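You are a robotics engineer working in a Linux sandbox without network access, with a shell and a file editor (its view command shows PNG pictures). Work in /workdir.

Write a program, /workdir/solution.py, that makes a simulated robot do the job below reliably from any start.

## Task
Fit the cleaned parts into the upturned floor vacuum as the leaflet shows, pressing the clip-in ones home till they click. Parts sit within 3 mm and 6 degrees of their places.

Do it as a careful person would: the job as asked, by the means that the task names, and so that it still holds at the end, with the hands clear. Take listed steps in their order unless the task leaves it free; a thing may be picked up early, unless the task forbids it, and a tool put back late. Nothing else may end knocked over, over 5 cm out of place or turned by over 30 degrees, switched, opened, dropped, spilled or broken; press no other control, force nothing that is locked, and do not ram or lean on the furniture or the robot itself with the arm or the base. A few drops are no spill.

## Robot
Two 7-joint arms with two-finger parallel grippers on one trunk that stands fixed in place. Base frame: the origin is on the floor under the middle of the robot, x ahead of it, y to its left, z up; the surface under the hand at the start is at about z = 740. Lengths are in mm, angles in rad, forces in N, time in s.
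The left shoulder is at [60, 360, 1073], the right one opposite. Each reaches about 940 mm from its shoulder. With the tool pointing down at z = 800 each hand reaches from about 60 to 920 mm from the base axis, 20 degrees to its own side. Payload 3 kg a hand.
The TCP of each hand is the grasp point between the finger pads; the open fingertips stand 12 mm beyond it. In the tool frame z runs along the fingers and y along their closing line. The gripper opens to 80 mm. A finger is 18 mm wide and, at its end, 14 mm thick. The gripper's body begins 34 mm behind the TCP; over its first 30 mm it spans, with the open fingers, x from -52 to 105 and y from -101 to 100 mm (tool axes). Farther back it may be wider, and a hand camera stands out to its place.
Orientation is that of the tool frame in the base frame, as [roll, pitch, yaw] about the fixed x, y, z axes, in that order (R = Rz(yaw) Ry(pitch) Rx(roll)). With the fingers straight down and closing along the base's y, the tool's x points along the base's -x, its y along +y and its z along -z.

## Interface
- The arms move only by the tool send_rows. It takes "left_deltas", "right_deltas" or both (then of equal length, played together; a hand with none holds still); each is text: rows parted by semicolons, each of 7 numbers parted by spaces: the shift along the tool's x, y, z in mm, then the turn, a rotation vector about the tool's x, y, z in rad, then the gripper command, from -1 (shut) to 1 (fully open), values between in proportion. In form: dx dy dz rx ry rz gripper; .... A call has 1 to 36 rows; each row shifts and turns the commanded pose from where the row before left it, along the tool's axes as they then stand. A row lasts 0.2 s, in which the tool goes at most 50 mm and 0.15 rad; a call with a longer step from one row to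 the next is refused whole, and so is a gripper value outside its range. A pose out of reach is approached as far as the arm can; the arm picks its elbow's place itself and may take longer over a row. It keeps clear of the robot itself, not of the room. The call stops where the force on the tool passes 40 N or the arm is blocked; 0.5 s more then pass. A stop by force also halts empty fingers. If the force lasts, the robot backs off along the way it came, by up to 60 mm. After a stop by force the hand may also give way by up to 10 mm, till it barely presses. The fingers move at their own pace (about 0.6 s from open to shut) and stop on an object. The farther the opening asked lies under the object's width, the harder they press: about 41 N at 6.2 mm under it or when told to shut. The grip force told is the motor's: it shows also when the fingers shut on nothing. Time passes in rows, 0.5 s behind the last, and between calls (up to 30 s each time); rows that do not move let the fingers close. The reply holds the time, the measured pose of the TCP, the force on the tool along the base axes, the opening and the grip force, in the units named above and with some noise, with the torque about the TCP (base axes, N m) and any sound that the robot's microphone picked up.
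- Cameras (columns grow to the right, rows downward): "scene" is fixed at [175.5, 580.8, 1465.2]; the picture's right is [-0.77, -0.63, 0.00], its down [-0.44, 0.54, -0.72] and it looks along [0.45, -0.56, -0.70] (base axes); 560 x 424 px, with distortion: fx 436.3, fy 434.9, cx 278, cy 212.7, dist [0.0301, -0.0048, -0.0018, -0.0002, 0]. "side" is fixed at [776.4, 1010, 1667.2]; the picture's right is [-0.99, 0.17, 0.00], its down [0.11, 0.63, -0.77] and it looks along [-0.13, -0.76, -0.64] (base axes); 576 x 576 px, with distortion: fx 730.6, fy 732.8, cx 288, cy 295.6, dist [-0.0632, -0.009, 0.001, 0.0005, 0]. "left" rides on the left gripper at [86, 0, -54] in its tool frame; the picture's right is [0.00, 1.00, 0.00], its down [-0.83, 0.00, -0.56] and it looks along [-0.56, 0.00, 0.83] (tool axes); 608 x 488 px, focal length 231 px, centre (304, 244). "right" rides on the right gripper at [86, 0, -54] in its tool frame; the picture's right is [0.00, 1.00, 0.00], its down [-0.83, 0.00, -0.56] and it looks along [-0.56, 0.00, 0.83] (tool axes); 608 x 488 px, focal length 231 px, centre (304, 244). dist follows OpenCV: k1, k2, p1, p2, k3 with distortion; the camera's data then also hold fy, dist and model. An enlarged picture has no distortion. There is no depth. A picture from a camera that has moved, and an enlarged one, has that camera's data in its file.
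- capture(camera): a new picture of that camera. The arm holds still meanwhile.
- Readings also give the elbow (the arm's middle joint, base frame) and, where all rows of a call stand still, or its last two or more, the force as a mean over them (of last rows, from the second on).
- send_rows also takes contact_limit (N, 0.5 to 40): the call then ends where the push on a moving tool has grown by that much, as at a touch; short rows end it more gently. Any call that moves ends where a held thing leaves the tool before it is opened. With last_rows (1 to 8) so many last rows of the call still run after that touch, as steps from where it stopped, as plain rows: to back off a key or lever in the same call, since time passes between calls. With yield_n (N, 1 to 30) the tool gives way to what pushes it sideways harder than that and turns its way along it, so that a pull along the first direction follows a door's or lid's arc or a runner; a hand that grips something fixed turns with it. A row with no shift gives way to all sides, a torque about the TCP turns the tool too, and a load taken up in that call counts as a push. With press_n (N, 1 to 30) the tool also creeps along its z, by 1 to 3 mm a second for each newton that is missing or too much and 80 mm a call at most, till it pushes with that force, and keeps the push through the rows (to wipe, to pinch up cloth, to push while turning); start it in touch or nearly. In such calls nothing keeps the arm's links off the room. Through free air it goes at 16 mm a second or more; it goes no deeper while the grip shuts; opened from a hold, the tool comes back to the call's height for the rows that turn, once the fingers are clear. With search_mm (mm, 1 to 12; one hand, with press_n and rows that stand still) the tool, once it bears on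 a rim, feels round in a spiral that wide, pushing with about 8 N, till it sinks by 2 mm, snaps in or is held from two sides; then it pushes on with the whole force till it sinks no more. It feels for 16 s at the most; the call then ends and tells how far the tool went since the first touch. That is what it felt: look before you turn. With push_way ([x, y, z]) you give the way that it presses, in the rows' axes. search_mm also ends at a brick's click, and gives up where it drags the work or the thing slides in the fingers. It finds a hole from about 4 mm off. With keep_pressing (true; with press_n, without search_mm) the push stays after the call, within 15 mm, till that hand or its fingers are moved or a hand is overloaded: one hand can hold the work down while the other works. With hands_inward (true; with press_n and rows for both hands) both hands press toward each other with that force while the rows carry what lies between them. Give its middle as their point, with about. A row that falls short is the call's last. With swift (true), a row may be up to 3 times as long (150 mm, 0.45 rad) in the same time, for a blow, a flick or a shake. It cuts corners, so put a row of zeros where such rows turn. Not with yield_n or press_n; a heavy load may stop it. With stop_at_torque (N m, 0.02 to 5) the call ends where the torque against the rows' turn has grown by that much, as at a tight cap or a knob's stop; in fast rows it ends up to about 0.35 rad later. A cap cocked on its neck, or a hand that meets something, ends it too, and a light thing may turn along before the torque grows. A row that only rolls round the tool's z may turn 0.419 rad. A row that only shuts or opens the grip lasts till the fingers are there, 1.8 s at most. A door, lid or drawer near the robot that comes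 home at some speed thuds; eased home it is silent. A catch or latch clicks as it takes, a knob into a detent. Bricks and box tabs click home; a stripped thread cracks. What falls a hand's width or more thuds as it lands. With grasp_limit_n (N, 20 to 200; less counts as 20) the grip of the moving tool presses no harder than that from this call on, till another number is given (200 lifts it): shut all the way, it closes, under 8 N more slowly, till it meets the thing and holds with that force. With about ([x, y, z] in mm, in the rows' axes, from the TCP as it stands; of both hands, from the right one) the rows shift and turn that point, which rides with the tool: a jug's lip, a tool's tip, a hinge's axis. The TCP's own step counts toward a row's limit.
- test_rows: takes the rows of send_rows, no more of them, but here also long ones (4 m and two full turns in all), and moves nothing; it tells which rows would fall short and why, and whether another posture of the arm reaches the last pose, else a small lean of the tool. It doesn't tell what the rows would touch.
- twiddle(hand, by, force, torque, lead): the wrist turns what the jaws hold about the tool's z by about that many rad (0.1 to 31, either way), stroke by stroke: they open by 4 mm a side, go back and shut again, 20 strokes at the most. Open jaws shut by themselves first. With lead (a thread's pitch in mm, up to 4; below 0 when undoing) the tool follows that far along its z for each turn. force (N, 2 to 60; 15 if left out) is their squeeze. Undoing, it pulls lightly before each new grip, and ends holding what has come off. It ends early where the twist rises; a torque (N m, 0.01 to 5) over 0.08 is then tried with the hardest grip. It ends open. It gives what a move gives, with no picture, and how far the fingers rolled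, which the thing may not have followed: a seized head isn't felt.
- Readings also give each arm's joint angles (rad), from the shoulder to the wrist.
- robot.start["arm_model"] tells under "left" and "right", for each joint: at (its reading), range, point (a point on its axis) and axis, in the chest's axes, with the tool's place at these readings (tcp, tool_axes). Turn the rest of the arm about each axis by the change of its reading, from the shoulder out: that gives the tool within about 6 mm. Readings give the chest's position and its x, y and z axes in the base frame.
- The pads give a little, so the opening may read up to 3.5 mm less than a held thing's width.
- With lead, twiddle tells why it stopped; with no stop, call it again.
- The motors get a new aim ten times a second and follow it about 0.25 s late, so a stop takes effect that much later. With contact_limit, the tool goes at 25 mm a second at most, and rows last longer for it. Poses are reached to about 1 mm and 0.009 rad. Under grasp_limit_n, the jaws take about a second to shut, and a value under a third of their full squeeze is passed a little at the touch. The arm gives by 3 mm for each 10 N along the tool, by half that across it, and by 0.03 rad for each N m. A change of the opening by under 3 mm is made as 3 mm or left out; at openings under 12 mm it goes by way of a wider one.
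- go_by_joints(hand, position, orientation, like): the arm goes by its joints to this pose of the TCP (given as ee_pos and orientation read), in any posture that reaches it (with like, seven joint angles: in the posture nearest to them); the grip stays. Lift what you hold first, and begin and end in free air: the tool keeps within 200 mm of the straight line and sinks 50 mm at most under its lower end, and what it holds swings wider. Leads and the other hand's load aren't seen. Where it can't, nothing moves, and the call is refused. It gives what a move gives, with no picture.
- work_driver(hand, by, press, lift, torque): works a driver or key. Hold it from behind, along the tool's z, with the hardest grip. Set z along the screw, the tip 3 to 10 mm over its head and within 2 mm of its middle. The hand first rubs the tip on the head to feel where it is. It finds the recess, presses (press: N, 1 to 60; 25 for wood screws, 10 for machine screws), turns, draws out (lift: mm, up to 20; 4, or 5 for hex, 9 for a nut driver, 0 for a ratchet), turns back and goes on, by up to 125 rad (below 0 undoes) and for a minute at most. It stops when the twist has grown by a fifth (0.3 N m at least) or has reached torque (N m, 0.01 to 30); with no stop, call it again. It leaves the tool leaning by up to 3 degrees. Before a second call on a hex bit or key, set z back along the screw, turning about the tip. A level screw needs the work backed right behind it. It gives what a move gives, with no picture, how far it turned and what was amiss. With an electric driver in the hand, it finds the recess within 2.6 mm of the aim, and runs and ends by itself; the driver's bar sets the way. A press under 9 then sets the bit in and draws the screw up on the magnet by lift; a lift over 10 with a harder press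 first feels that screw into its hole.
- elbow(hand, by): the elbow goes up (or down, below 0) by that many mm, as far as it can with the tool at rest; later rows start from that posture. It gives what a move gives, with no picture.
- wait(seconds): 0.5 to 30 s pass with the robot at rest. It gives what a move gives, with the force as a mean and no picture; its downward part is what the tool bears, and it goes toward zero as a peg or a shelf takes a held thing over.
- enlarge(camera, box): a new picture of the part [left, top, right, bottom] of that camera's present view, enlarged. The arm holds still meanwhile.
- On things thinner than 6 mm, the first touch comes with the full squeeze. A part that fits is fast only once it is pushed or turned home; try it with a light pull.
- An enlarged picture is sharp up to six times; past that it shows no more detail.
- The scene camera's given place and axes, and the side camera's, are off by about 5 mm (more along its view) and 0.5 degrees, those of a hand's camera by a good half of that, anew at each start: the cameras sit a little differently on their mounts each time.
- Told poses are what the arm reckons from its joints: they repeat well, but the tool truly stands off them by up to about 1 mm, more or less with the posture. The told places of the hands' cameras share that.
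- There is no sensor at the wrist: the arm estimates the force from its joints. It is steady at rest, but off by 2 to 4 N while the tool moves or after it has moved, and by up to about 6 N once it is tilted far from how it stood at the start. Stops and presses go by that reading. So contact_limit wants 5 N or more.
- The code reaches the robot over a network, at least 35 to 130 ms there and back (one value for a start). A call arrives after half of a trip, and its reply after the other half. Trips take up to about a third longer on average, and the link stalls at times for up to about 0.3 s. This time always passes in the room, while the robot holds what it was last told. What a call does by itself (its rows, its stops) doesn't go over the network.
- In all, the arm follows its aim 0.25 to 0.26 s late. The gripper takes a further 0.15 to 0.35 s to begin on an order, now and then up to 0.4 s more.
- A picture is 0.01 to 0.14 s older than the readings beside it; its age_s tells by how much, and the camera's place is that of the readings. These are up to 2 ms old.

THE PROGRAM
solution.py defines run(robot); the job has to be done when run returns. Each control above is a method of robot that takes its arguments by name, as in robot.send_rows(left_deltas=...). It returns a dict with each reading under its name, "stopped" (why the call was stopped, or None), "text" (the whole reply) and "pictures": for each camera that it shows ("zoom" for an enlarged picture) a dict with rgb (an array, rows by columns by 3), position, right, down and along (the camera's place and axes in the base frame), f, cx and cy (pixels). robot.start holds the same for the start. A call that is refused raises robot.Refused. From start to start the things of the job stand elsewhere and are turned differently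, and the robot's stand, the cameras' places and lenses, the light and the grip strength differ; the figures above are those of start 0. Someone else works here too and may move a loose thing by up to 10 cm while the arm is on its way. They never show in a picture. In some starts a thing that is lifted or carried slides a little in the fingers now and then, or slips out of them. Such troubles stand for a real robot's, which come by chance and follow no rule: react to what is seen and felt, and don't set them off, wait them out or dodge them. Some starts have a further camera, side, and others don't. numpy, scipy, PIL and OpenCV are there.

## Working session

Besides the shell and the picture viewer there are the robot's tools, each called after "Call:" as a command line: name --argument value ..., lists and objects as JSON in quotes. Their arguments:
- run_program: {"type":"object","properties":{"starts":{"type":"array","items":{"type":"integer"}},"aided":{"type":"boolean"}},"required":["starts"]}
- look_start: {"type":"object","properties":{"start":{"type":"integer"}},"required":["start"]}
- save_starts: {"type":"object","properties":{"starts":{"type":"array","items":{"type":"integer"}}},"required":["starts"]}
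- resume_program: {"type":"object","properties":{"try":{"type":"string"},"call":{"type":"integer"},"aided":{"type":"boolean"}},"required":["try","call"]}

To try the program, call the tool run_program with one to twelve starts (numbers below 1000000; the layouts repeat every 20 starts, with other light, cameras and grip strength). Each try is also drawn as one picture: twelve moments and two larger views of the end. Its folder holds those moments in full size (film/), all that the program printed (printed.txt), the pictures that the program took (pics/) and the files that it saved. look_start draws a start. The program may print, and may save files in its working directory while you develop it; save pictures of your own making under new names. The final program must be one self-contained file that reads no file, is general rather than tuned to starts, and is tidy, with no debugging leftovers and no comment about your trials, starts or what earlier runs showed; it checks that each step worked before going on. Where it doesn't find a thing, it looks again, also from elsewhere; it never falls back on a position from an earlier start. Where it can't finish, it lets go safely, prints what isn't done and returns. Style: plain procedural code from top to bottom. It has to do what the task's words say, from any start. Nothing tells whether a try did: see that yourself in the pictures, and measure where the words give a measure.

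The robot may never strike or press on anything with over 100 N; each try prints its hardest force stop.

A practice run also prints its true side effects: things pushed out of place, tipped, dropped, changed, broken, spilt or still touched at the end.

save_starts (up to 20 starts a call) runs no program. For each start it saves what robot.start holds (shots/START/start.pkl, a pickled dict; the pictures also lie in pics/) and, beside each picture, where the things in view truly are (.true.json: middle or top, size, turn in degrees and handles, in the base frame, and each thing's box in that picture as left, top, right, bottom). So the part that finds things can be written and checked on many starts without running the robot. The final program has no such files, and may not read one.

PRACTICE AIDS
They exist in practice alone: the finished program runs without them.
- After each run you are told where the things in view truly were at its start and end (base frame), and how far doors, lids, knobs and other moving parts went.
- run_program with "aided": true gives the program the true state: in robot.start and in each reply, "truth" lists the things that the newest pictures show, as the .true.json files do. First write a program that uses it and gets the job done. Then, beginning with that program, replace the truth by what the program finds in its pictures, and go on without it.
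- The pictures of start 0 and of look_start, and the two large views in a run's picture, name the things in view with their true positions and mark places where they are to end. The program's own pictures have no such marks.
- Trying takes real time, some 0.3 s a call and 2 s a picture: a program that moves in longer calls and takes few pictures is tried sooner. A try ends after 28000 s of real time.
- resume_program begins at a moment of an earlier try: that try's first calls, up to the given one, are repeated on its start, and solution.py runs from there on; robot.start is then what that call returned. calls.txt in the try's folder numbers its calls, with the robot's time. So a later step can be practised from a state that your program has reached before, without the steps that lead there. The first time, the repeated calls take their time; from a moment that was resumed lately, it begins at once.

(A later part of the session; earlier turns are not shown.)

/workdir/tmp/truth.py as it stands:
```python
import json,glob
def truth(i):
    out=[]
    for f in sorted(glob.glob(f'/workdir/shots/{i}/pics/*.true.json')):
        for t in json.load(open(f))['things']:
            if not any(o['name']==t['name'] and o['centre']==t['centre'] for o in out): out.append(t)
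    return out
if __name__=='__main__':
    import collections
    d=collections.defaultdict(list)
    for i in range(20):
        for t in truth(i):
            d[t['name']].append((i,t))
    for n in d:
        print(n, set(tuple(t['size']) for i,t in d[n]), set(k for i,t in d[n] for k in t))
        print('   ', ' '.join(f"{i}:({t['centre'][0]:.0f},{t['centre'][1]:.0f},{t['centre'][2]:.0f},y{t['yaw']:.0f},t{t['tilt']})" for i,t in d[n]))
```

```bash
cd /workdir && cat src/f_job.py
```

```text
# ---------------------------------------------------------------- getting about and looking round

STATIONS = ((330, 420), (320, 180), (500, 270), (630, 110), (650, 380), (480, 540))
SIDE = {"left": 1, "right": -1}
TOUCH = 8


def way_to(hand, before, goal, maps, load=None):
    """The poses `before`, continued by the best route to the goal that the arm can follow; or None."""
    start = before[-1] if before else tool_of(hand)
    return next((before + way for way in routes(hand, start, goal, maps, load) if in_reach(hand, before + way)), None)


def travel(hand, goal, maps=None, load=None):
    """Takes the hand to a pose over the things on the table. Returns whether it got there."""
    way = way_to(hand, [], goal, maps or height_maps(), load)
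    return bool(way) and not move(hand, *way) and np.linalg.norm(tool_of(hand)[:3, 3] - goal[:3, 3]) < 25


def park(hand):
    goal = shift(*(S["shoulder"][hand] + [270, SIDE[hand] * 200, 50])) @ DOWN
    if not travel(hand, goal):
        move(hand, raised(tool_of(hand), max(0, goal[2, 3] - tool_of(hand)[2, 3])))
        try:
            call("go_by_joints", hand=hand, position=list(goal[:3, 3]),
                 orientation=list(Rotation.from_matrix(goal[:3, :3]).as_euler("xyz")), like=S["home"][hand])
        except S["robot"].Refused:
            print(f"The {hand} arm can't go back to its side.")


def use(hand):
    if S["active"] != hand:
        park(S["active"])
    S["active"] = hand


def both_hands():
    return sorted(HANDS, key=lambda hand: hand != S["active"])


def viewpoint(hand, target, distance, yaw, slant):
    """The tool's pose at which its camera looks at a point from the given distance, slant degrees off the vertical."""
    camera = shift(*target) @ turn("z", yaw) @ turn("y", -slant) @ shift(z=distance) @ turn("x", 180) @ turn("z", -90)
    return camera @ inverse(S["lens"][hand]["on_tool"])


def go_above(hand, x, y):
    use(hand)
    return travel(hand, viewpoint(hand, (x, y, S["table"] + 400), 0, 0, 10 + (x - 300) / 18))


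def calibrate(hand):
    """Finds how the camera truly sits on the hand, from views of the chassis from several sides."""
    use(hand)
    centre, views = S["chassis"][:3, 3], []
    azimuth = heading(centre - S["shoulder"][hand])
    for swing, slant, distance in ((0, 48, 300), (-55, 36, 320), (0, 16, 310), (55, 36, 320)):
        if travel(hand, viewpoint(hand, centre, distance, azimuth + swing, slant)):
            views.append(look(hand, apply(S["chassis"], lathe((CHASSIS_RADIUS + 8, 0)))))
    chassis, mount = S["chassis"], S["mount"][hand]
    q, support = fit_outline(views, "chassis", lambda q, view: (chassis @ nudge(q[:6]), view["told"] @ mount @ nudge(q[6:])),
                             [8, 8, 5, .2, .2, 4, 3, 3, 3, .4, .4, .4], (7, 5, 3, 2, 1.2, 1))
    note("calibrated", hand, len(views), q, support, six(chassis @ nudge(q[:6])))  #DEV
    if support > 0.6 and len(views) > 1:
        S["chassis"], S["mount"][hand] = chassis @ nudge(q[:6]), mount @ nudge(q[6:])
        S["table"] = S["chassis"][2, 3] - DECK_HEIGHT
        S["calibrated"].add(hand)


def look_closer(thing):
    """Checks a doubtful sighting on an enlarged picture from above it."""
    x, y = thing["pose"][:2, 3]
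    hand = "left" if y > 0 else "right"
    if go_above(hand, np.clip(x - 100, 320, 660), np.clip(y, -500, 500)):
        view = look(hand, np.vstack(pieces_at(thing["kind"], thing["pose"])))
        thing["pose"], thing["sure"] = refined([view], thing["kind"], thing["pose"], chassis_pieces())
        note("closer", thing["kind"], thing["pose"][:3, 3], thing["sure"])  #DEV


def missing_kinds():
    kinds = [step[0] for step in STEPS]
    for thing in S["things"]:
        kinds.remove(thing["kind"])
    return kinds


def find_parts(views):
    """Adds to the known things the missing ones that the views show on the table."""
    region = cv2.dilate(S["mat"], disc(100)) & (1 - footprint(chassis_pieces(), 4))
    found = [thing for kind in sorted(set(missing_kinds()))
             for thing in sightings(views, kind, S["table"], region, chassis_pieces())]
    for thing in sorted(found, key=lambda thing: -thing["sure"]):
        own = footprint(pieces_at(thing["kind"], thing["pose"]))
        if thing["kind"] in missing_kinds() and np.sum(own & footprint(others(None))) < 0.2 * own.sum():
            if 0.03 < thing["sure"] < 0.25:
                look_closer(thing)
            if thing["sure"] > 0.18:
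                S["things"].append(thing)


def survey():
    """Looks over the whole table and finds the chassis, the loose parts and all that is in the way."""
    S["clutter"] = np.full(MAP_CELLS, 300, np.float32)
    S["things"] = [thing for thing in S["things"] if "seat" in thing]
    aside = np.array([0, -35, 35])[[S["surveys"] % 3, -S["surveys"] % 3]]
    S["surveys"] += 1
    views = [look(hand) for hand in both_hands() for x, y in STATIONS + aside if go_above(hand, x, SIDE[hand] * y)]
    S["mat"] = find_mat(views)
    chassis = find_chassis(views)
    if chassis is None:
        return
    S["chassis"] = chassis
    for hand in both_hands():
        if hand not in S["calibrated"]:
            calibrate(hand)
    if len(S["calibrated"]) == len(HANDS):
        find_parts(views)
        S["clutter"], S["stale"] = map_clutter(views), False
    note("survey", six(S["chassis"]), " ".join(f"{t['kind']}:{t['sure']:.2f}@{t['pose'][0, 3]:.0f},{t['pose'][1, 3]:.0f}" for t in S["things"] if "seat" not in t), "MISSING" * bool(missing_kinds()), missing_kinds())  #DEV


# ---------------------------------------------------------------- handling a part

def others(thing):
    return [piece for other in S["things"] if other is not thing for piece in pieces_at(other["kind"], pose_of(other))]


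def apart(kind, a, b):
    """The farthest that any corner of a part lies apart between two poses."""
    return np.linalg.norm(np.vstack(pieces_at(kind, a)) - np.vstack(pieces_at(kind, b)), axis=1).max()


def look_at(hand, kind, pose):
    return look(hand, np.vstack(pieces_at(kind, pose)))


def in_hand(view, kind, held, reaches):
    """A held part's pose in the tool's frame as a view shows it; it can slide and turn between the pads."""
    q, support = fit_outline([view], kind, lambda q, view: (view["tool"] @ nudge(q) @ held, camera_of(view)),
                             [6, 0.4, 6, 0.5, 8, 0.5], reaches)
    return nudge(q) @ held, support


def holding(hand, grasp):
    return max(grasp["width"] - 5, 0.8) < gap_of(hand) < grasp["width"] + 4


def let_go(hand, grasp):
    set_opening(hand, opening_for(grasp, 3))
    move(hand, raised(tool_of(hand), 70))


def pick(plan):
    """Takes hold of a part and lifts it. Returns how it sits in the hand, or None."""
    thing, hand, grasp = plan["thing"], plan["hand"], plan["grasp"]
    kind, expected = thing["kind"], thing["pose"]
    set_opening(hand, opening_for(grasp, 5))
    if not travel(hand, raised(expected @ grasp["pose"], 70)):
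        return None
    pose, sure = refined([look_at(hand, kind, expected)], kind, expected, chassis_pieces())
    note("last look", kind, pose[:3, 3] - expected[:3, 3], angle_between(expected, pose), sure)  #DEV
    if sure < (0.12 if S["failed"] else 0.25):
        S["stale"] = True
        return None
    thing["pose"] = pose
    if apart(kind, pose, expected) > 6:
        return None
    tool = pose @ grasp["pose"]
    move(hand, raised(tool, 50))
    if not any(move(hand, raised(tool, height), contact_limit=TOUCH) for height in (20, 0)):
        set_opening(hand, 0)
        call("send_rows", **deltas(hand, [np.zeros(6)] * 2))
    if S["opening"][hand] == 0 and holding(hand, grasp):
        off = inverse(tool) @ tool_of(hand)
        held = inverse(grasp["pose"] @ shift(off[0, 3], 0, off[2, 3]))
        view = look_at(hand, kind, pose)
        way = inverse(view["tool"])[:3, :3] @ unit(np.cross(view["tool"][:3, 1], [0, 0, 1]))
        q, support = fit_outline([view], kind, lambda q, view: (view["tool"] @ shift(*(q[0] * way)) @ held, camera_of(view)),
                                 [1.5], (4, 2.5, 1.5, 1))
        held = shift(*(q[0] * way)) @ held
        seen, again = in_hand(view, kind, held, (2, 1.2, 1))
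        note("gripped", kind, gap_of(hand), six(off), "pushed", q, support, "bias", six(seen @ inverse(held)), again)  #DEV
        if support > 0.2 and not move(hand, raised(tool, 25), contact_limit=12):
            return {"held": held, "seen": seen}
    note("pick failed", gap_of(hand))  #DEV
    let_go(hand, grasp)
    S["stale"] = True
    return None


def follow_slide(hand, kind, hold):
    """Looks how the part sits in the fingers now, and takes it up in `hold` if it has slid."""
    view = look(hand, np.vstack(pieces_at(kind, tool_of(hand) @ hold["held"])) * 1.0)
    fits = [in_hand(view, kind, hold["seen"], reaches) for reaches in ((2, 1.2, 1), (7, 5, 3, 2, 1.2, 1))]
    seen, support = fits[fits[1][1] > fits[0][1] + 0.08]
    note("held", kind, six(seen @ inverse(hold["seen"])), fits[0][1], fits[1][1], "apart", apart(kind, seen, hold["seen"]))  #DEV
    if support > 0.2 and apart(kind, seen, hold["seen"]) > 1.5:
        hold.update(held=seen @ inverse(hold["seen"]) @ hold["held"], seen=seen)
    return support > 0.2


def follow_chassis(hand, hiding):
    """Fits the chassis anew as this hand's camera sees it. Returns whether it is still in its place."""
    pose, support = fit_pose([look(hand)], "chassis", S["chassis"], [3, 3, 1, .2, .2, 1], (4, 3, 2, 1.2, 1), hiding)
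    note("chassis", six(inverse(S["chassis"]) @ pose), support)  #DEV
    if support > 0.45:
        S["chassis"] = pose
    return support > 0.45


def feel_in(hand):
    """Lets a part that bears on a rim feel its way down into its place."""
    down = inverse(tool_of(hand))[:3, :3] @ [0, 0, -1]
    call("send_rows", **deltas(hand, [np.zeros(6)] * 8), press_n=9, search_mm=4, push_way=list(down))


def put(plan, hold, goal, seated):
    """Brings the held part down at a pose on the table or into a seat. Returns whether it is there."""
    thing, hand, kind = plan["thing"], plan["hand"], plan["thing"]["kind"]
    entry, seat = ENTRY[kind] * seated, inverse(S["chassis"]) @ goal
    for _ in range(3):
        load = apply(hold["held"], outline_points(kind))
        if not travel(hand, raised(goal @ inverse(hold["held"]), entry + 24), height_maps(thing), load):
            return False
        if not holding(hand, plan["grasp"]) or not follow_slide(hand, kind, hold) and seated:
            return False
        if seated:
            if not follow_chassis(hand, others(thing) + pieces_at(kind, tool_of(hand) @ hold["held"])):
                S["stale"] = True
                return False
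            goal = S["chassis"] @ seat
        tool = goal @ inverse(hold["held"])
        short = max(0, 1 - headroom(height_maps(thing)["fingers"], finger_points(tool, opening_for(plan["grasp"], 3)))) * seated
        if short > MOST_FALL[kind] + 2:
            return False
        move(hand, raised(tool, entry + 14))
        any(move(hand, raised(tool, height), contact_limit=TOUCH) for height in (entry + 4, short - 0.5))
        enough = min(short + 3, max(entry - 1, 2.2)) if seated else 5
        note("down", kind, "short", short, (tool_of(hand) @ hold["held"])[:3, 3] - goal[:3, 3], "enough", enough)  #DEV
        if seated and holding(hand, plan["grasp"]) and tool_of(hand)[2, 3] - tool[2, 3] > enough:
            feel_in(hand)
            note("felt", kind, (tool_of(hand) @ hold["held"])[:3, 3] - goal[:3, 3])  #DEV
        if not holding(hand, plan["grasp"]):
            return False
        if tool_of(hand)[2, 3] - tool[2, 3] <= enough or S["snaps"]:
            thing.update({"seat": seat} if seated else {"pose": goal})
            return True
        move(hand, raised(tool_of(hand), 15), contact_limit=20)
    return False


def transfer(plan):
    """Picks a part up and puts it where the plan says, or else back. Returns whether the plan was met."""
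    thing, hand = plan["thing"], plan["hand"]
    hold = pick(plan)
    if hold is None:
        return False
    S["snaps"] = 0
    done = put(plan, hold, plan["goal"], plan["seated"])
    if not done and not (holding(hand, plan["grasp"]) and put(plan, hold, thing["pose"], False)):
        note("LOST", thing["kind"], gap_of(hand), tool_of(hand)[:3, 3])  #DEV
        S["stale"] = True
        if holding(hand, plan["grasp"]):
            move(hand, raised(tool_of(hand), S["table"] - tool_of(hand)[2, 3]), contact_limit=TOUCH)
    let_go(hand, plan["grasp"])
    return done


def press_home(thing, hand):
    """Feels whether a part lies in its seat and presses a clip-in one till it clicks. Returns whether it is home."""
    kind, maps = thing["kind"], height_maps(thing)
    presses = sorted(PRESSES[kind], key=lambda press: grasp_cost(hand, kind, press, pose_of(thing), maps, True)[0]
                     + angle_between(pose_of(thing) @ press["pose"], tool_of(hand)) / 90)
    set_opening(hand, presses[0]["width"])
    tool = next((tool for tool in (pose_of(thing) @ press["pose"] for press in presses) if travel(hand, raised(tool, 45))), None)
    if tool is None:
        return False
    move(hand, raised(tool, ENTRY[kind] + 5))
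    if move(hand, raised(tool, 4), contact_limit=TOUCH):
        note("high touch", kind, tool_of(hand)[:3, 3] - tool[:3, 3])  #DEV
    for force in (12, 20, 30) if kind in CLIP_IN else (10,):
        call("send_rows", **deltas(hand, [np.zeros(6)] * 8), press_n=force)
        height = tool_of(hand)[2, 3] - tool[2, 3]
        note("pressed", kind, force, tool_of(hand)[:3, 3] - tool[:3, 3], S["snaps"])  #DEV
        if S["snaps"] or height > 4:
            break
    for step in (3, 8):
        if kind in CLIP_IN and not S["snaps"] and height <= 4:
            move(hand, raised(tool_of(hand), -24), step=step)
            note("pushed", kind, step, tool_of(hand)[:3, 3] - tool[:3, 3], S["snaps"])  #DEV
    move(hand, raised(tool, 60))
    return height < 3 and (S["snaps"] > 0 or kind not in CLIP_IN)


# ---------------------------------------------------------------- the job

def seats_of(step):
    _, base, place, turns = step
    frame = S["chassis"] if base == "chassis" else next(pose_of(thing) for thing in S["things"] if thing["kind"] == base)
    return [frame @ shift(*place) @ turn("z", 360 * k / turns) for k in range(turns)]


def workable(plans):
    """The easiest of the plans that the arm can follow from end to end, or None."""
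    for plan in sorted(plans, key=lambda plan: plan["cost"])[:12]:
        hand, thing, grip = plan["hand"], plan["thing"], plan["grasp"]["pose"]
        use(hand)
        way = way_to(hand, [], thing["pose"] @ grip, height_maps())
        if way and way_to(hand, way, plan["goal"] @ grip, height_maps(thing), apply(inverse(grip), outline_points(thing["kind"]))):
            return plan
        note("out of reach", hand, six(grip @ DOWN))  #DEV
    return None


def next_move(step):
    """The next move toward a step: straight to the seat, to a stopover for a new grasp, or a neighbour out of the way."""
    loose = [thing for thing in S["things"] if "seat" not in thing]
    wanted = [thing for thing in loose if thing["kind"] == step[0]]
    plan = workable([plan for thing in wanted for plan in transfers(thing, seats_of(step), False) if plan["cost"] < 16])
    plan = plan or workable([plan for thing in wanted for plan in transfers(thing, seats_of(step), True)])
    for thing in wanted:
        for other in sorted(loose, key=lambda other: np.linalg.norm(other["pose"][:2, 3] - thing["pose"][:2, 3]))[1:3]:
            plan = plan or workable(transfers(other, [], True))
    return plan


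def do_step(step):
    """Brings one part home, looking round again whenever things aren't as expected. Returns whether it is home."""
    S["failed"] = []
    for _ in range(12):
        if S["stale"]:
            survey()
        plan = None if S["stale"] else next_move(step)
        if plan is None:
            note("NO PLAN", step[0])  #DEV
            if S["surveys"] > 2: return False  #DEV
            S["stale"] = True
            continue
        note("=====", plan["thing"]["kind"], plan["hand"], six(plan["grasp"]["pose"] @ DOWN), plan["goal"][:3, 3], plan["seated"], plan["cost"])  #DEV
        if not transfer(plan):
            S["failed"].append((plan["hand"], id(plan["grasp"])))
        elif plan["seated"]:
            if press_home(plan["thing"], plan["hand"]):
                return True
            note("NOT HOME", step[0])  #DEV
            return False
    return False


def set_up(robot):
    S.clear()
    S.update(robot=robot, now=robot.start, opening=dict.fromkeys(HANDS, 80.0), mount=dict.fromkeys(HANDS, np.eye(4)),
             balance={}, lens={}, shoulder={}, home={}, calibrated=set(), things=[], failed=[], snaps=0, surveys=0,
             stale=True, table=740.0, chassis=np.eye(4), clutter=np.full(MAP_CELLS, 300, np.float32), active="right")
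    for hand in HANDS:
        joint = robot.start["arm_model"][hand]["point"][1]
        S["shoulder"][hand] = np.array(robot.start["chest position"]) + joint @ np.array(robot.start["chest axes"])
        S["home"][hand] = list(robot.start[hand + "_joint angles"])
        view = make_view(robot.start["pictures"][hand], hand, tool_of(hand), gap_of(hand))
        S["lens"][hand] = {"f": view["f"], "centre": view["centre"], "size": np.array(view["rgb"].shape[1::-1]),
                           "on_tool": inverse(tool_of(hand)) @ view["told"]}
    use("left")


def run(robot):
    set_up(robot)
    done = 0
    while done < len(STEPS) and do_step(STEPS[done]):
        done += 1
    park(S["active"])
    print("All parts are fitted." if done == len(STEPS) else "Not fitted: " + ", ".join(step[0] for step in STEPS[done:]))
```

```bash
cd /workdir && cat dev/hooks.py dev/build.py dev/rv.py dev/x1.py tmp/v.py; ls runs tmp
```

```text
# ---------------------------------------------------------------- DEV hooks
import pickle as _pickle, time as _time, re as _re, json as _json
_REC=[]; _N=[0]; _T0=_time.time()
_LOG=[]
def note(*a):
    line=' '.join(str(x) for x in [f"[{_N[0]} t{S['now']['time_s']:.0f}]", *[(str(np.round(x,1).tolist()).replace(' ','').replace('-0.0','0').replace('.0,',',') if isinstance(x,np.ndarray) else round(float(x),2) if isinstance(x,(float,np.floating)) else x) for x in a]])
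    _LOG.append(line)
    if 'robot' not in S or not hasattr(S['robot'],'send_rows'): print(line)
def six(T):
    return np.r_[T[:3,3], np.degrees(Rotation.from_matrix(T[:3,:3]).as_rotvec())]
_STD=('stopped','text','time_s','chest position','chest axes','pictures','truth')
def trace(control, arguments, reply):
    _N[0]+=1
    extra={k:v for k,v in reply.items() if k not in _STD and not _re.match(r'(left|right)_(ee_pos|orientation|ft_force|ft_torque|finger_gap|grasp_force|joint angles|elbow)$',k)}
    extra={k:v for k,v in extra.items() if not _re.search('mean force|joints allow|stopped in',k)}
    if control in('capture','enlarge'): 
        if 'truth' in reply: S['truth']=reply['truth']
        return
    opts={k:v for k,v in arguments.items() if not k.endswith('_deltas')}
    hand=[h for h in HANDS if h+'_deltas' in arguments]
    if control=='test_rows':
        if 'fall short' in reply['text']: note('   test_rows:',reply['text'][:230].replace('\n',' | '))
        return
    if reply.get('stopped') or extra:
        h=hand[0] if hand else S['active']
        note('   ',opts,(reply.get('stopped') or '').replace('the force on the tool changed by as much as was asked','TOUCH').split('; the commanded')[0],extra,'p',np.array(reply[h+'_ee_pos']),'F',np.array(reply[h+'_ft_force']),'gap',reply[h+'_finger_gap'])
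def record(picture, hand, tool, gap):
    ok,buf=cv2.imencode('.png',picture['rgb'])
    _REC.append(dict({k:v for k,v in picture.items() if k!='rgb'},png=buf,hand=hand,tool=tool,gap=gap,call=_N[0],truth=S.get('truth'),
        state=_pickle.dumps({k:S.get(k) for k in ('mount','balance','chassis','table','things','opening','active')})))
def dump():
    _pickle.dump(_REC,open('views.pkl','wb'))
    _pickle.dump({k:v for k,v in S.items() if k not in('robot','now','views','clear')},open('state.pkl','wb'))
    note('real seconds',_time.time()-_T0)
    open('log.txt','w').write('\n'.join(_LOG)+'\n')
    print('calls',_N[0],'t',round(S['now']['time_s']),'real',round(_time.time()-_T0),'surveys',S['surveys'],{k:sum(k in l for l in _LOG) for k in ('=====','LOST','pick failed','felt','pushed c','NO PLAN','NOT HOME','MISSING','out of reach','thud') if any(k in l for l in _LOG)})
NAMES={'battery pack':'battery','battery cover':'cover','rubber roller':'rubber roller','bristle roller':'bristle roller','brush guard':'guard','dust cup':'cup','pleated filter':'filter','dust cup lid':'lid','wheel unit':'wheel','corner brush':'brush','ball caster':'caster','floor vacuum chassis':'chassis'}
MID={'battery':(0,0,10.3),'cover':(0,0,7),'rubber roller':(0,0,14),'bristle roller':(0,0,14),'guard':(0,0,6),'cup':(0,0,22),'filter':(0,0,17.5),'lid':(0,0,6.5),'wheel':(0,0,30),'brush':(8.5,0,8),'caster':(0,0,17.5),'chassis':(0,0,33-58)}
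def tposes(T):
    return [(NAMES[t['name']],shift(*t['centre'])@turn('z',t['yaw'])@turn('y',t['tilt'])@shift(*(-np.array(MID[NAMES[t['name']]])))) for t in T if t['name'] in NAMES]
def resume(robot, name, n):
    d='/workdir/runs/'+name
    R=_pickle.load(open(d+'/views.pkl','rb')); S.update(_pickle.load(open(d+'/state.pkl','rb')))
    S.update(robot=robot, now=robot.start, stale=False, failed=[], snaps=0)
    if 'lens' not in S:
        S['lens']={}
        for h in HANDS:
            r=next(r for r in R if r['hand']==h); v=make_view(dict(r,rgb=cv2.imdecode(r['png'],1)),h,r['tool'],80)
            S['lens'][h]={"f": v["f"], "centre": v["centre"], "size": np.array(v["rgb"].shape[1::-1]),"on_tool": inverse(r['tool']) @ v["told"]}
    r=min(R,key=lambda r:abs(r['call']-n)); S.update(_pickle.loads(r['state'])); S['active']=r['hand']; _N[0]=n
    S['opening']={h:(0. if S['now'][h+'_grasp_force']>10 else gap_of(h)) for h in HANDS}
def steps_from(k):
    while k<len(STEPS) and do_step(STEPS[k]): k+=1
    park(S['active']); print('done',k)
_run=run
def run(robot):
    import builtins, traceback
    global _LOG
    try: _run(robot)
    except Exception: print(traceback.format_exc())
    finally: dump()
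import sys,glob,re
final='final' in sys.argv
parts=[open(f).read() for f in sorted(glob.glob('/workdir/src/*.py'))]
text=''.join(parts)
if final:
    text=''.join(l for l in text.splitlines(True) if '#DEV' not in l)
else:
    text+=open('/workdir/dev/hooks.py').read()
    for a in sys.argv[1:]: text+='\n'+open(a).read()
open('/workdir/solution.py','w').write(text)
compile(text,'solution.py','exec'); print(len(text.splitlines()),'lines')
# helpers to replay recorded views:  exec(open('/workdir/dev/rv.py').read())
import glob as _g, pickle, sys
for _f in sorted(_g.glob('/workdir/src/*.py')): exec(open(_f).read())
exec(open('/workdir/dev/hooks.py').read())
sys.path.insert(0,'/workdir/tmp')
from truth import truth
S['now']={'time_s':0}; S['offset']=dict.fromkeys(HANDS,np.eye(4))
def load(run):
    d=_g.glob(f'/workdir/runs/{run}*')[0]
    try: S.update(pickle.load(open(d+'/state.pkl','rb')))
    except Exception: pass
    return pickle.load(open(d+'/views.pkl','rb'))
def getview(r):
    S.update(pickle.loads(r['state']))
    return make_view(dict(r,rgb=cv2.imdecode(r['png'],1)),r['hand'],r['tool'],r['gap'])
def at(R,n): return min(R,key=lambda r:abs(r['call']-n))
def picture(view,items=(),label='',gamma=0.7):
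    im=np.ascontiguousarray((255*(view['rgb']/255)**gamma).astype(np.uint8)[...,::-1])
    for kind,pose,col in items:
        pts=(chassis_outline(view,pose) if kind=='chassis' else part_outline(view,kind,pose))[0]
        if len(pts):
            for u in project(view,apply(pose,pts)):
                if abs(u).max()<3000: cv2.circle(im,(int(u[0]*8),int(u[1]*8)),8,col,-1,cv2.LINE_AA,3)
    cv2.putText(im,str(label),(4,18),0,0.6,(0,255,255),2)
    return im
def sheet(ims,cols,sc=1.0,out='/workdir/tmp/a.png'):
    ims=[cv2.resize(i,None,fx=sc,fy=sc,interpolation=cv2.INTER_AREA) for i in ims]
    while len(ims)%cols: ims.append(0*ims[0])
    cv2.imwrite(out,np.vstack([np.hstack(ims[i:i+cols]) for i in range(0,len(ims),cols)]))
def idx(R,n): return int(np.argmin([abs(r['call']-n) for r in R]))
def _run(robot):
    resume(robot,'012_start58',127)
    h='right'; t0=tool_of(h)
    def F(): return np.array(S['now'].get(h+'_mean force',S['now'][h+'_ft_force']))
    call("send_rows", **deltas(h, [np.zeros(6)] * 8), press_n=20); note('20',F(),tool_of(h)[:3,3]-t0[:3,3]); f=np.array(S['now'][h+'_ft_force'])
    call('wait',seconds=1); note('after',F(),tool_of(h)[:3,3]-t0[:3,3])
    for k in (0.3,0.5,0.8):
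        move(h,raised(t0,8)); move(h,t0,contact_limit=8)
        way=unit(np.r_[k*f[:2]/f[2],-1]); w=inverse(tool_of(h))[:3,:3]@way
        call("send_rows", **deltas(h, [np.zeros(6)] * 10), press_n=30,push_way=[float(x) for x in w]); note(k,np.array(S['now'][h+'_ft_force']),tool_of(h)[:3,3]-t0[:3,3])
    way=unit(np.r_[0.5*f[:2]/f[2],-1])
    for step,depth in ((3,24),(8,24),(16,16),(20,20)):
        move(h,raised(t0,8)); move(h,t0,contact_limit=8)
        move(h,shift(*(way*(depth-0.01)))@tool_of(h),step=step); note('push',step,np.array(S['now'][h+'_ft_force']),tool_of(h)[:3,3]-t0[:3,3])
    move(h,raised(t0,60))
# usage: v.py run call call ...   -> sheet of recorded pictures
exec(open('/workdir/dev/rv.py').read())
ims=[]
args=sys.argv[1:]
for a in args:
    if '_start' in a: R=load(a); continue
    r=at(R,int(a)); v=getview(r); ims.append(picture(v,label=r['call']))
sheet(ims,3 if len(ims)>4 else 2,0.85 if len(ims)>4 else 1)
runs:
002_start3
003_start0
004_start0
005_start0
006_start0
007_start0
008_start1
009_start18
009_start2
010_start0
011_start20
011_start22
011_start26
011_start30
011_start31
011_start33
011_start36
011_start37
011_start38
011_start39
012_start41
012_start42
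012_start50
012_start58
013_start42
014_start41
015_start58

tmp:
a.png
b.png
l0.png
l1.png
l2.png
m0.png
m12.png
m18.png
m6.png
t1.py
t10.py
t2.py
t3.py
t4.py
t5.py
t6.py
t7.py
t8.py
t9.py
truth.py
v.py
```

View /workdir/start0/pics/000_scene.png

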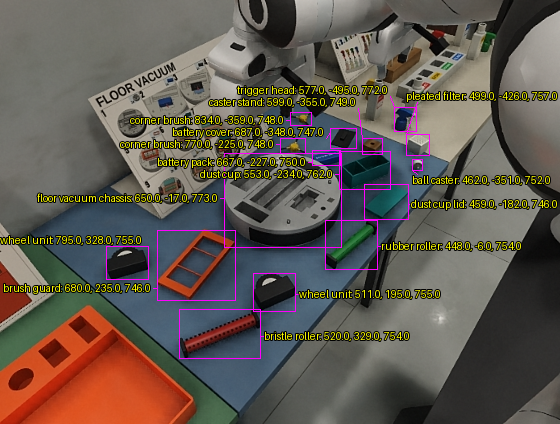

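```bash
cd /workdir && cut -c1-230 runs/012_start41/log.txt | head -150
```

```text
[40 t40] chassis found 0.9 [(np.float32(-0.223), 0.66), (np.float32(-0.093), 0.21)]
[52 t58] calibrated right 4 [-2.3,-0.2,-0.2,0,0,-0.3,-0.1,-1.4,-0.7,0.1,-0.2,0.1] 0.93 [521.3,167.4,798.6,0.1,0,-91.2]
[66 t81] calibrated left 4 [1.1,0.9,-1.1,0,-0.1,0.3,0.5,-0.1,0.9,-0.2,0.1,0.0] 0.93 [522.2,166.3,797.5,0,-0.1,-90.9]
[66 t81] leaflet 699.01 -61.73 356.23 -0.5
[66 t81] survey [522.2,166.3,797.5,0,-0.1,-90.9] cover:0.84@543,-215 wheel:0.81@620,450 wheel:0.80@311,453 lid:0.63@464,-61 cup:0.54@372,-76 rubber roller:0.50@362,346 bristle roller:0.48@316,171 guard:0.44@478,440 brush:0.41@628,
[70 t110] ===== battery right [0,0,23,0,0,0.0] [458.2,167.3,773.0] True 3.75
[74 t118] last look battery [-1.8,1.2,0.0] 0.54 0.61
[80 t125] gripped battery 29.6 [0.4,0.1,-0.8,0,0,0.1] pushed [0.3] 0.52 bias [-0.3,0.3,0.5,-0.1,-3.1,0] 0.33
[84 t130] held battery [2,0.5,-3.1,-0.2,3.3,0.2] 0.33 0.63 apart 6.13
[85 t130] chassis [-0.7,-1.4,0.9,0,0.1,-0.3] 0.88
[88 t134]     {'contact_limit': 8} stopped in row 2 (right hand): TOUCH {} p [457.9,168.1,814.0] F [0.4,-1.9,0.6] gap 29.6
[88 t134] down battery short 17.39 [0.5,-1.8,19.3] enough 20.39
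[96 t144] pressed battery 10 [0.4,0.8,0.4] 0
[99 t146] ===== cover right [1.8,0,18.9,0,15,0.0] [456.8,168.4,795.4] True 2.26
[103 t151] last look cover [-1.3,0.6,0.0] 0.19 0.78
[109 t158] gripped cover 10.9 [0.2,0.2,-0.1,0,0.3,-0.1] pushed [0.2] 0.59 bias [0.9,0.5,-1.3,-0.4,-1.1,0.1] 0.28
[113 t164] held cover [0.4,0.4,-0.5,-0.2,0.6,0.0] 0.96 0.96 apart 1.29
[114 t164] chassis [0,0,0.3,0,0,0.0] 0.89
[117 t168] down cover short 0 [0.9,0,0.4] enough 2.2
[125 t179] pressed cover 12 [0.1,0.7,1.1] 0
[126 t181]     {'press_n': 20}  {'heard': 'snap'} p [456.8,168.9,821.8] F [-1.6,-6.6,19.7] gap 0.0
[126 t181] pressed cover 20 [0,0.5,0.1] 1
[129 t182] ===== rubber roller right [-18,0,21.5,0,0,180.0] [545,166.5,771.7] True 6.28
[133 t189] last look rubber roller [-0.9,1.3,0.0] 0.52 0.85
[139 t196] gripped rubber roller 24.1 [-0.1,-0.2,-0.1,-0.3,0,-0.1] pushed [-0.1] 0.46 bias [0,-0.1,-6.8,0,-3.3,0.2] 0.65
[143 t203] held rubber roller [0.3,0.7,-2,0,-1.2,0.3] 0.75 0.72 apart 3.23
[144 t203] chassis [0.1,0,-0.2,-0.1,0,0.1] 0.8
[147 t206] down rubber roller short 20.71 [-0.5,-0.1,20.9] enough 23
[155 t217] pressed rubber roller 10 [0.5,1.1,0.4] 0
[158 t218] ===== bristle roller right [-69.5,0,32,0,0,0.0] [512.5,167.1,771.6] True 12.11
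[162 t223] last look bristle roller [-1.3,2,0.0] 0.26 0.63
[168 t230] gripped bristle roller 27.2 [0,0.2,-0.1,-0.2,0.2,0] pushed [1.0] 0.68 bias [-0.8,0,-0.2,0,2,0.1] 0.46
[172 t235] held bristle roller [-0.3,0.1,0.3,-0.1,-0.6,-0.1] 0.23 0.25 apart 1.54
[173 t235] chassis [-0.1,-0.3,0.3,0,0,0.0] 0.89
[176 t239]     {'contact_limit': 8} stopped in row 1 (right hand): TOUCH {} p [511.6,96.7,826.4] F [-0.8,-1.5,2.5] gap 27.2
[176 t239] down bristle roller short 8.65 [0.8,0.1,22.0] enough 11.65
[177 t243]     {'press_n': 9, 'search_mm': 4, 'push_way': [np.float64(-0.011999712002073592), np.float64(-0.0035923871939080015), np.float64(0.999921547755681)]} stopped in row 8 (right hand): it sank and bears again, or is held f
[177 t243] felt bristle roller [1.5,2.1,8.1]
[184 t252]     {'contact_limit': 8} stopped in row 2 (right hand): TOUCH {} p [512.1,168,818.0] F [-0.7,-1.2,1.5] gap 0.0
[184 t252] high touch bristle roller [-0.1,0.7,7.8]
[185 t254] pressed bristle roller 10 [-0.3,1.2,7.6] 0
[186 t255] NOT HOME bristle roller
[188 t261] real seconds 217.75
```

```bash
cd /workdir && cut -c1-260 runs/015_start58/log.txt; cut -c1-260 runs/013_start42/log.txt; cut -c1-260 runs/014_start41/log.txt; cat tmp/t9.py tmp/t8.py
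```

```text
[128 t187] 20 [-1.8,1.3,17.2] [0.4,2,-2.3]
[129 t188] after [-2.6,1.2,20.8] [0.4,2,-2.3]
[132 t193] 0.3 [-2.3,-1.8,31.4] [0.4,2.5,-2.5]
[135 t197] 0.5 [-2.8,-2.9,30.4] [-0.3,-0.3,-2.4]
[138 t202] 0.8 [-2.8,-4.4,30.3] [-0.2,0,-2.4]
[141 t206]     {} stopped in row 7 (right hand): the force on the tool passed its limit at 40 N (the readings are from after the stop) {'stops so far': '1, the hardest at 40 N'} p [527.1,140.9,823.2] F [0.1,1,4.7] gap 9.1
[141 t206] push 3 [0.1,1,4.7] [-0.6,0.5,-2.3]
[142 t207]     {}  {'stops so far': '1, the hardest at 40 N'} p [528.3,140.6,832.4] F [0.7,1.1,-0.1] gap 0.0
[143 t208]     {'contact_limit': 8}  {'stops so far': '1, the hardest at 40 N'} p [527.7,140,826.2] F [-0.1,0.7,-0.4] gap 0.0
[144 t209]     {} stopped in row 3 (right hand): the force on the tool passed its limit at 40 N (the readings are from after the stop) {'heard': 'snap', 'stops so far': '2, the hardest at 40 N'} p [527.7,141.3,822.3] F [-0.2,1.4,1.0] gap 0.0
[144 t209] push 8 [-0.2,1.4,1.0] [0,0.9,-3.2]
[145 t210]     {}  {'stops so far': '2, the hardest at 40 N'} p [528.7,140.3,834.0] F [1.9,1.9,0.7] gap 0.0
[146 t211]     {'contact_limit': 8}  {'stops so far': '2, the hardest at 40 N'} p [527,139.9,825.4] F [2.1,2.5,0.0] gap 0.0
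[147 t212]     {} stopped in row 2 (right hand): the force on the tool passed its limit at 40 N (the readings are from after the stop) {'stops so far': '3, the hardest at 40 N'} p [526.6,140.5,821.7] F [2.1,0.5,3.0] gap 0.0
[147 t212] push 16 [2.1,0.5,3.0] [-1.1,0.1,-3.8]
[148 t213]     {}  {'stops so far': '3, the hardest at 40 N'} p [527.6,140.8,832.7] F [1.8,0.1,1.1] gap 0.0
[149 t214]     {'contact_limit': 8}  {'stops so far': '3, the hardest at 40 N'} p [527.6,140.9,825.8] F [1.4,0.1,1.1] gap 0.0
[150 t215]     {} stopped in row 2 (right hand): the force on the tool passed its limit at 40 N (the readings are from after the stop) {'stops so far': '4, the hardest at 40 N'} p [527.6,140.5,821.7] F [0.4,0,5.3] gap 0.0
[150 t215] push 20 [0.4,0,5.3] [-0.1,0.1,-3.8]
[151 t216]     {}  {'stops so far': '4, the hardest at 40 N'} p [528,140.3,885.2] F [1.6,0.6,-0.6] gap 0.0
[151 t216] real seconds 106.81
[306 t434] True
[307 t434] [478.9,-8.9,1114.3,-88.9,88.8,54.2] True
[311 t439] [410,12.8,1114.3,-55.6,106.7,33.9] True
[314 t442] real seconds 267.02
[198 t274]     {'contact_limit': 8} stopped in row 2 (right hand): TOUCH {} p [510.6,97.9,812.2] F [-0.4,-0.4,0.2] gap 0.0
[198 t274] touch 69.5 [-0.6,0.3,0.7]
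[199 t276] 10 [-0.1,0.3,0.3]
[200 t278] 20 [-0.1,0.4,0.2]
[205 t284]     {'contact_limit': 8} stopped in row 1 (right hand): TOUCH {} p [514.1,236.5,823.8] F [0.1,-1.2,0.8] gap 0.0
[205 t284] touch -69.5 [0.2,-0.1,12.2]
[206 t286] 10 [0.1,0.1,-0.2]
[207 t288] 20 [0.1,0.2,-0.2]
[212 t294] touch 0 [-0.3,0.4,-0.3]
[213 t296] 10 [0.2,0.3,-1.5]
[214 t298] 20 [0.5,0.5,-1.6]
[215 t299] real seconds 159.44
exec(open('/workdir/tmp/t8.py').read().split("if __name__")[0])
rng=np.random.default_rng(0)
for run,kind,held,r0,r1 in sorted(cases(['010_start0','012_start41','012_start42','012_start58']),key=lambda c:c[1]):
    v=getview(r1)
    def fit(h,slack,reaches):
        q,s,w=fit_outline([v],kind,lambda q,view:(view['tool']@nudge(q)@h,camera_of(view)),slack,reaches); return nudge(q)@h,s,w
    T=[.35,1.5,.35,.3,.4,.4]; W=[4,1.5,4,.3,5,.4]
    h0,s0,w0=fit(held,T,(3,2,1.2)); g0=S['grown']; h1,s1,w1=fit(held,W,(7,5,3,2,1.2)); g1=S['grown']
    out=''
    for d in ((4,0,0),(0,-4,0),(-3,0,5),(0,0,-7)):
        hh=nudge(np.array([d[0],0,d[1],0,d[2],0.]))@held
        a,sa,_=fit(hh,T,(3,2,1.2)); b,sb,_=fit(hh,W,(7,5,3,2,1.2)); out+=f" | {sa:.1f} {sb:.1f} e{apart(kind,a,h0):.0f}/{apart(kind,b,h0):.0f}"
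    print(run[-2:],f"{kind[:7]:7s} T {s0:.2f} g{g0:.1f}",six(h0@inverse(held))[[0,1,2,4]].round(1),f"W {s1:.2f} g{g1:.1f}",six(h1@inverse(held))[[0,2,4]].round(1),out)
exec(open('/workdir/dev/rv.py').read())
import re,json
def cases(runs):
  for run in runs:
    R=load(run); f=f'/workdir/runs/{run}/log.txt'
    if run.startswith('010'): f=f'/workdir/runs/{run}/printed.txt'
    for l in open(f):
        l=l.replace(', ',',')
        m=re.match(r'\[(\d+) t\d+\] ===== ([a-z ]+) (left|right) (\[.*?\])',l)
        if m: kind=m[2]; g=nudge(np.array(json.loads(m[4]),float))@inverse(DOWN); first=True
        m=re.match(r'\[(\d+) t\d+\] gripped .*?(\[.*?\])',l)
        if m: off=json.loads(m[2]); held=inverse(g@shift(off[0],0,off[2])); n0=int(m[1])
        m=re.match(r'\[(\d+) t\d+\] held ',l)
        if m and first:
            first=False; yield run,kind,held,at(R,n0),at(R,int(m[1]))
if __name__=='__main__':
  ims=[]
  for run,kind,held,r0,r1 in cases(['010_start0','012_start41','012_start42','012_start58']):
    v=getview(r1)
    def fit(h,slack,reaches):
        q,s,w=fit_outline([v],kind,lambda q,view:(view['tool']@nudge(q)@h,camera_of(view)),slack,reaches); return nudge(q)@h,s,w
    h0,s0,w0=fit(held,[.3,.3,.3,.3,.3,.3],(2,1.2)); h1,s1,w1=fit(held,[4,.4,4,.4,6,.4],(7,5,3,2,1.2))
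    print(run[-2:],f"{kind:14s} tight {s0:.2f} {w0:.2f} wide {s1:.2f} {w1:.2f}",six(h1@inverse(held))[[0,2,4]].round(1))
    if kind in sys.argv or 'all' in sys.argv: ims.append(picture(v,[(kind,v['tool']@held,(0,0,255)),(kind,v['tool']@h1,(0,255,0))],run[-2:]))
  if ims: sheet(ims[:12],3,0.85)
```

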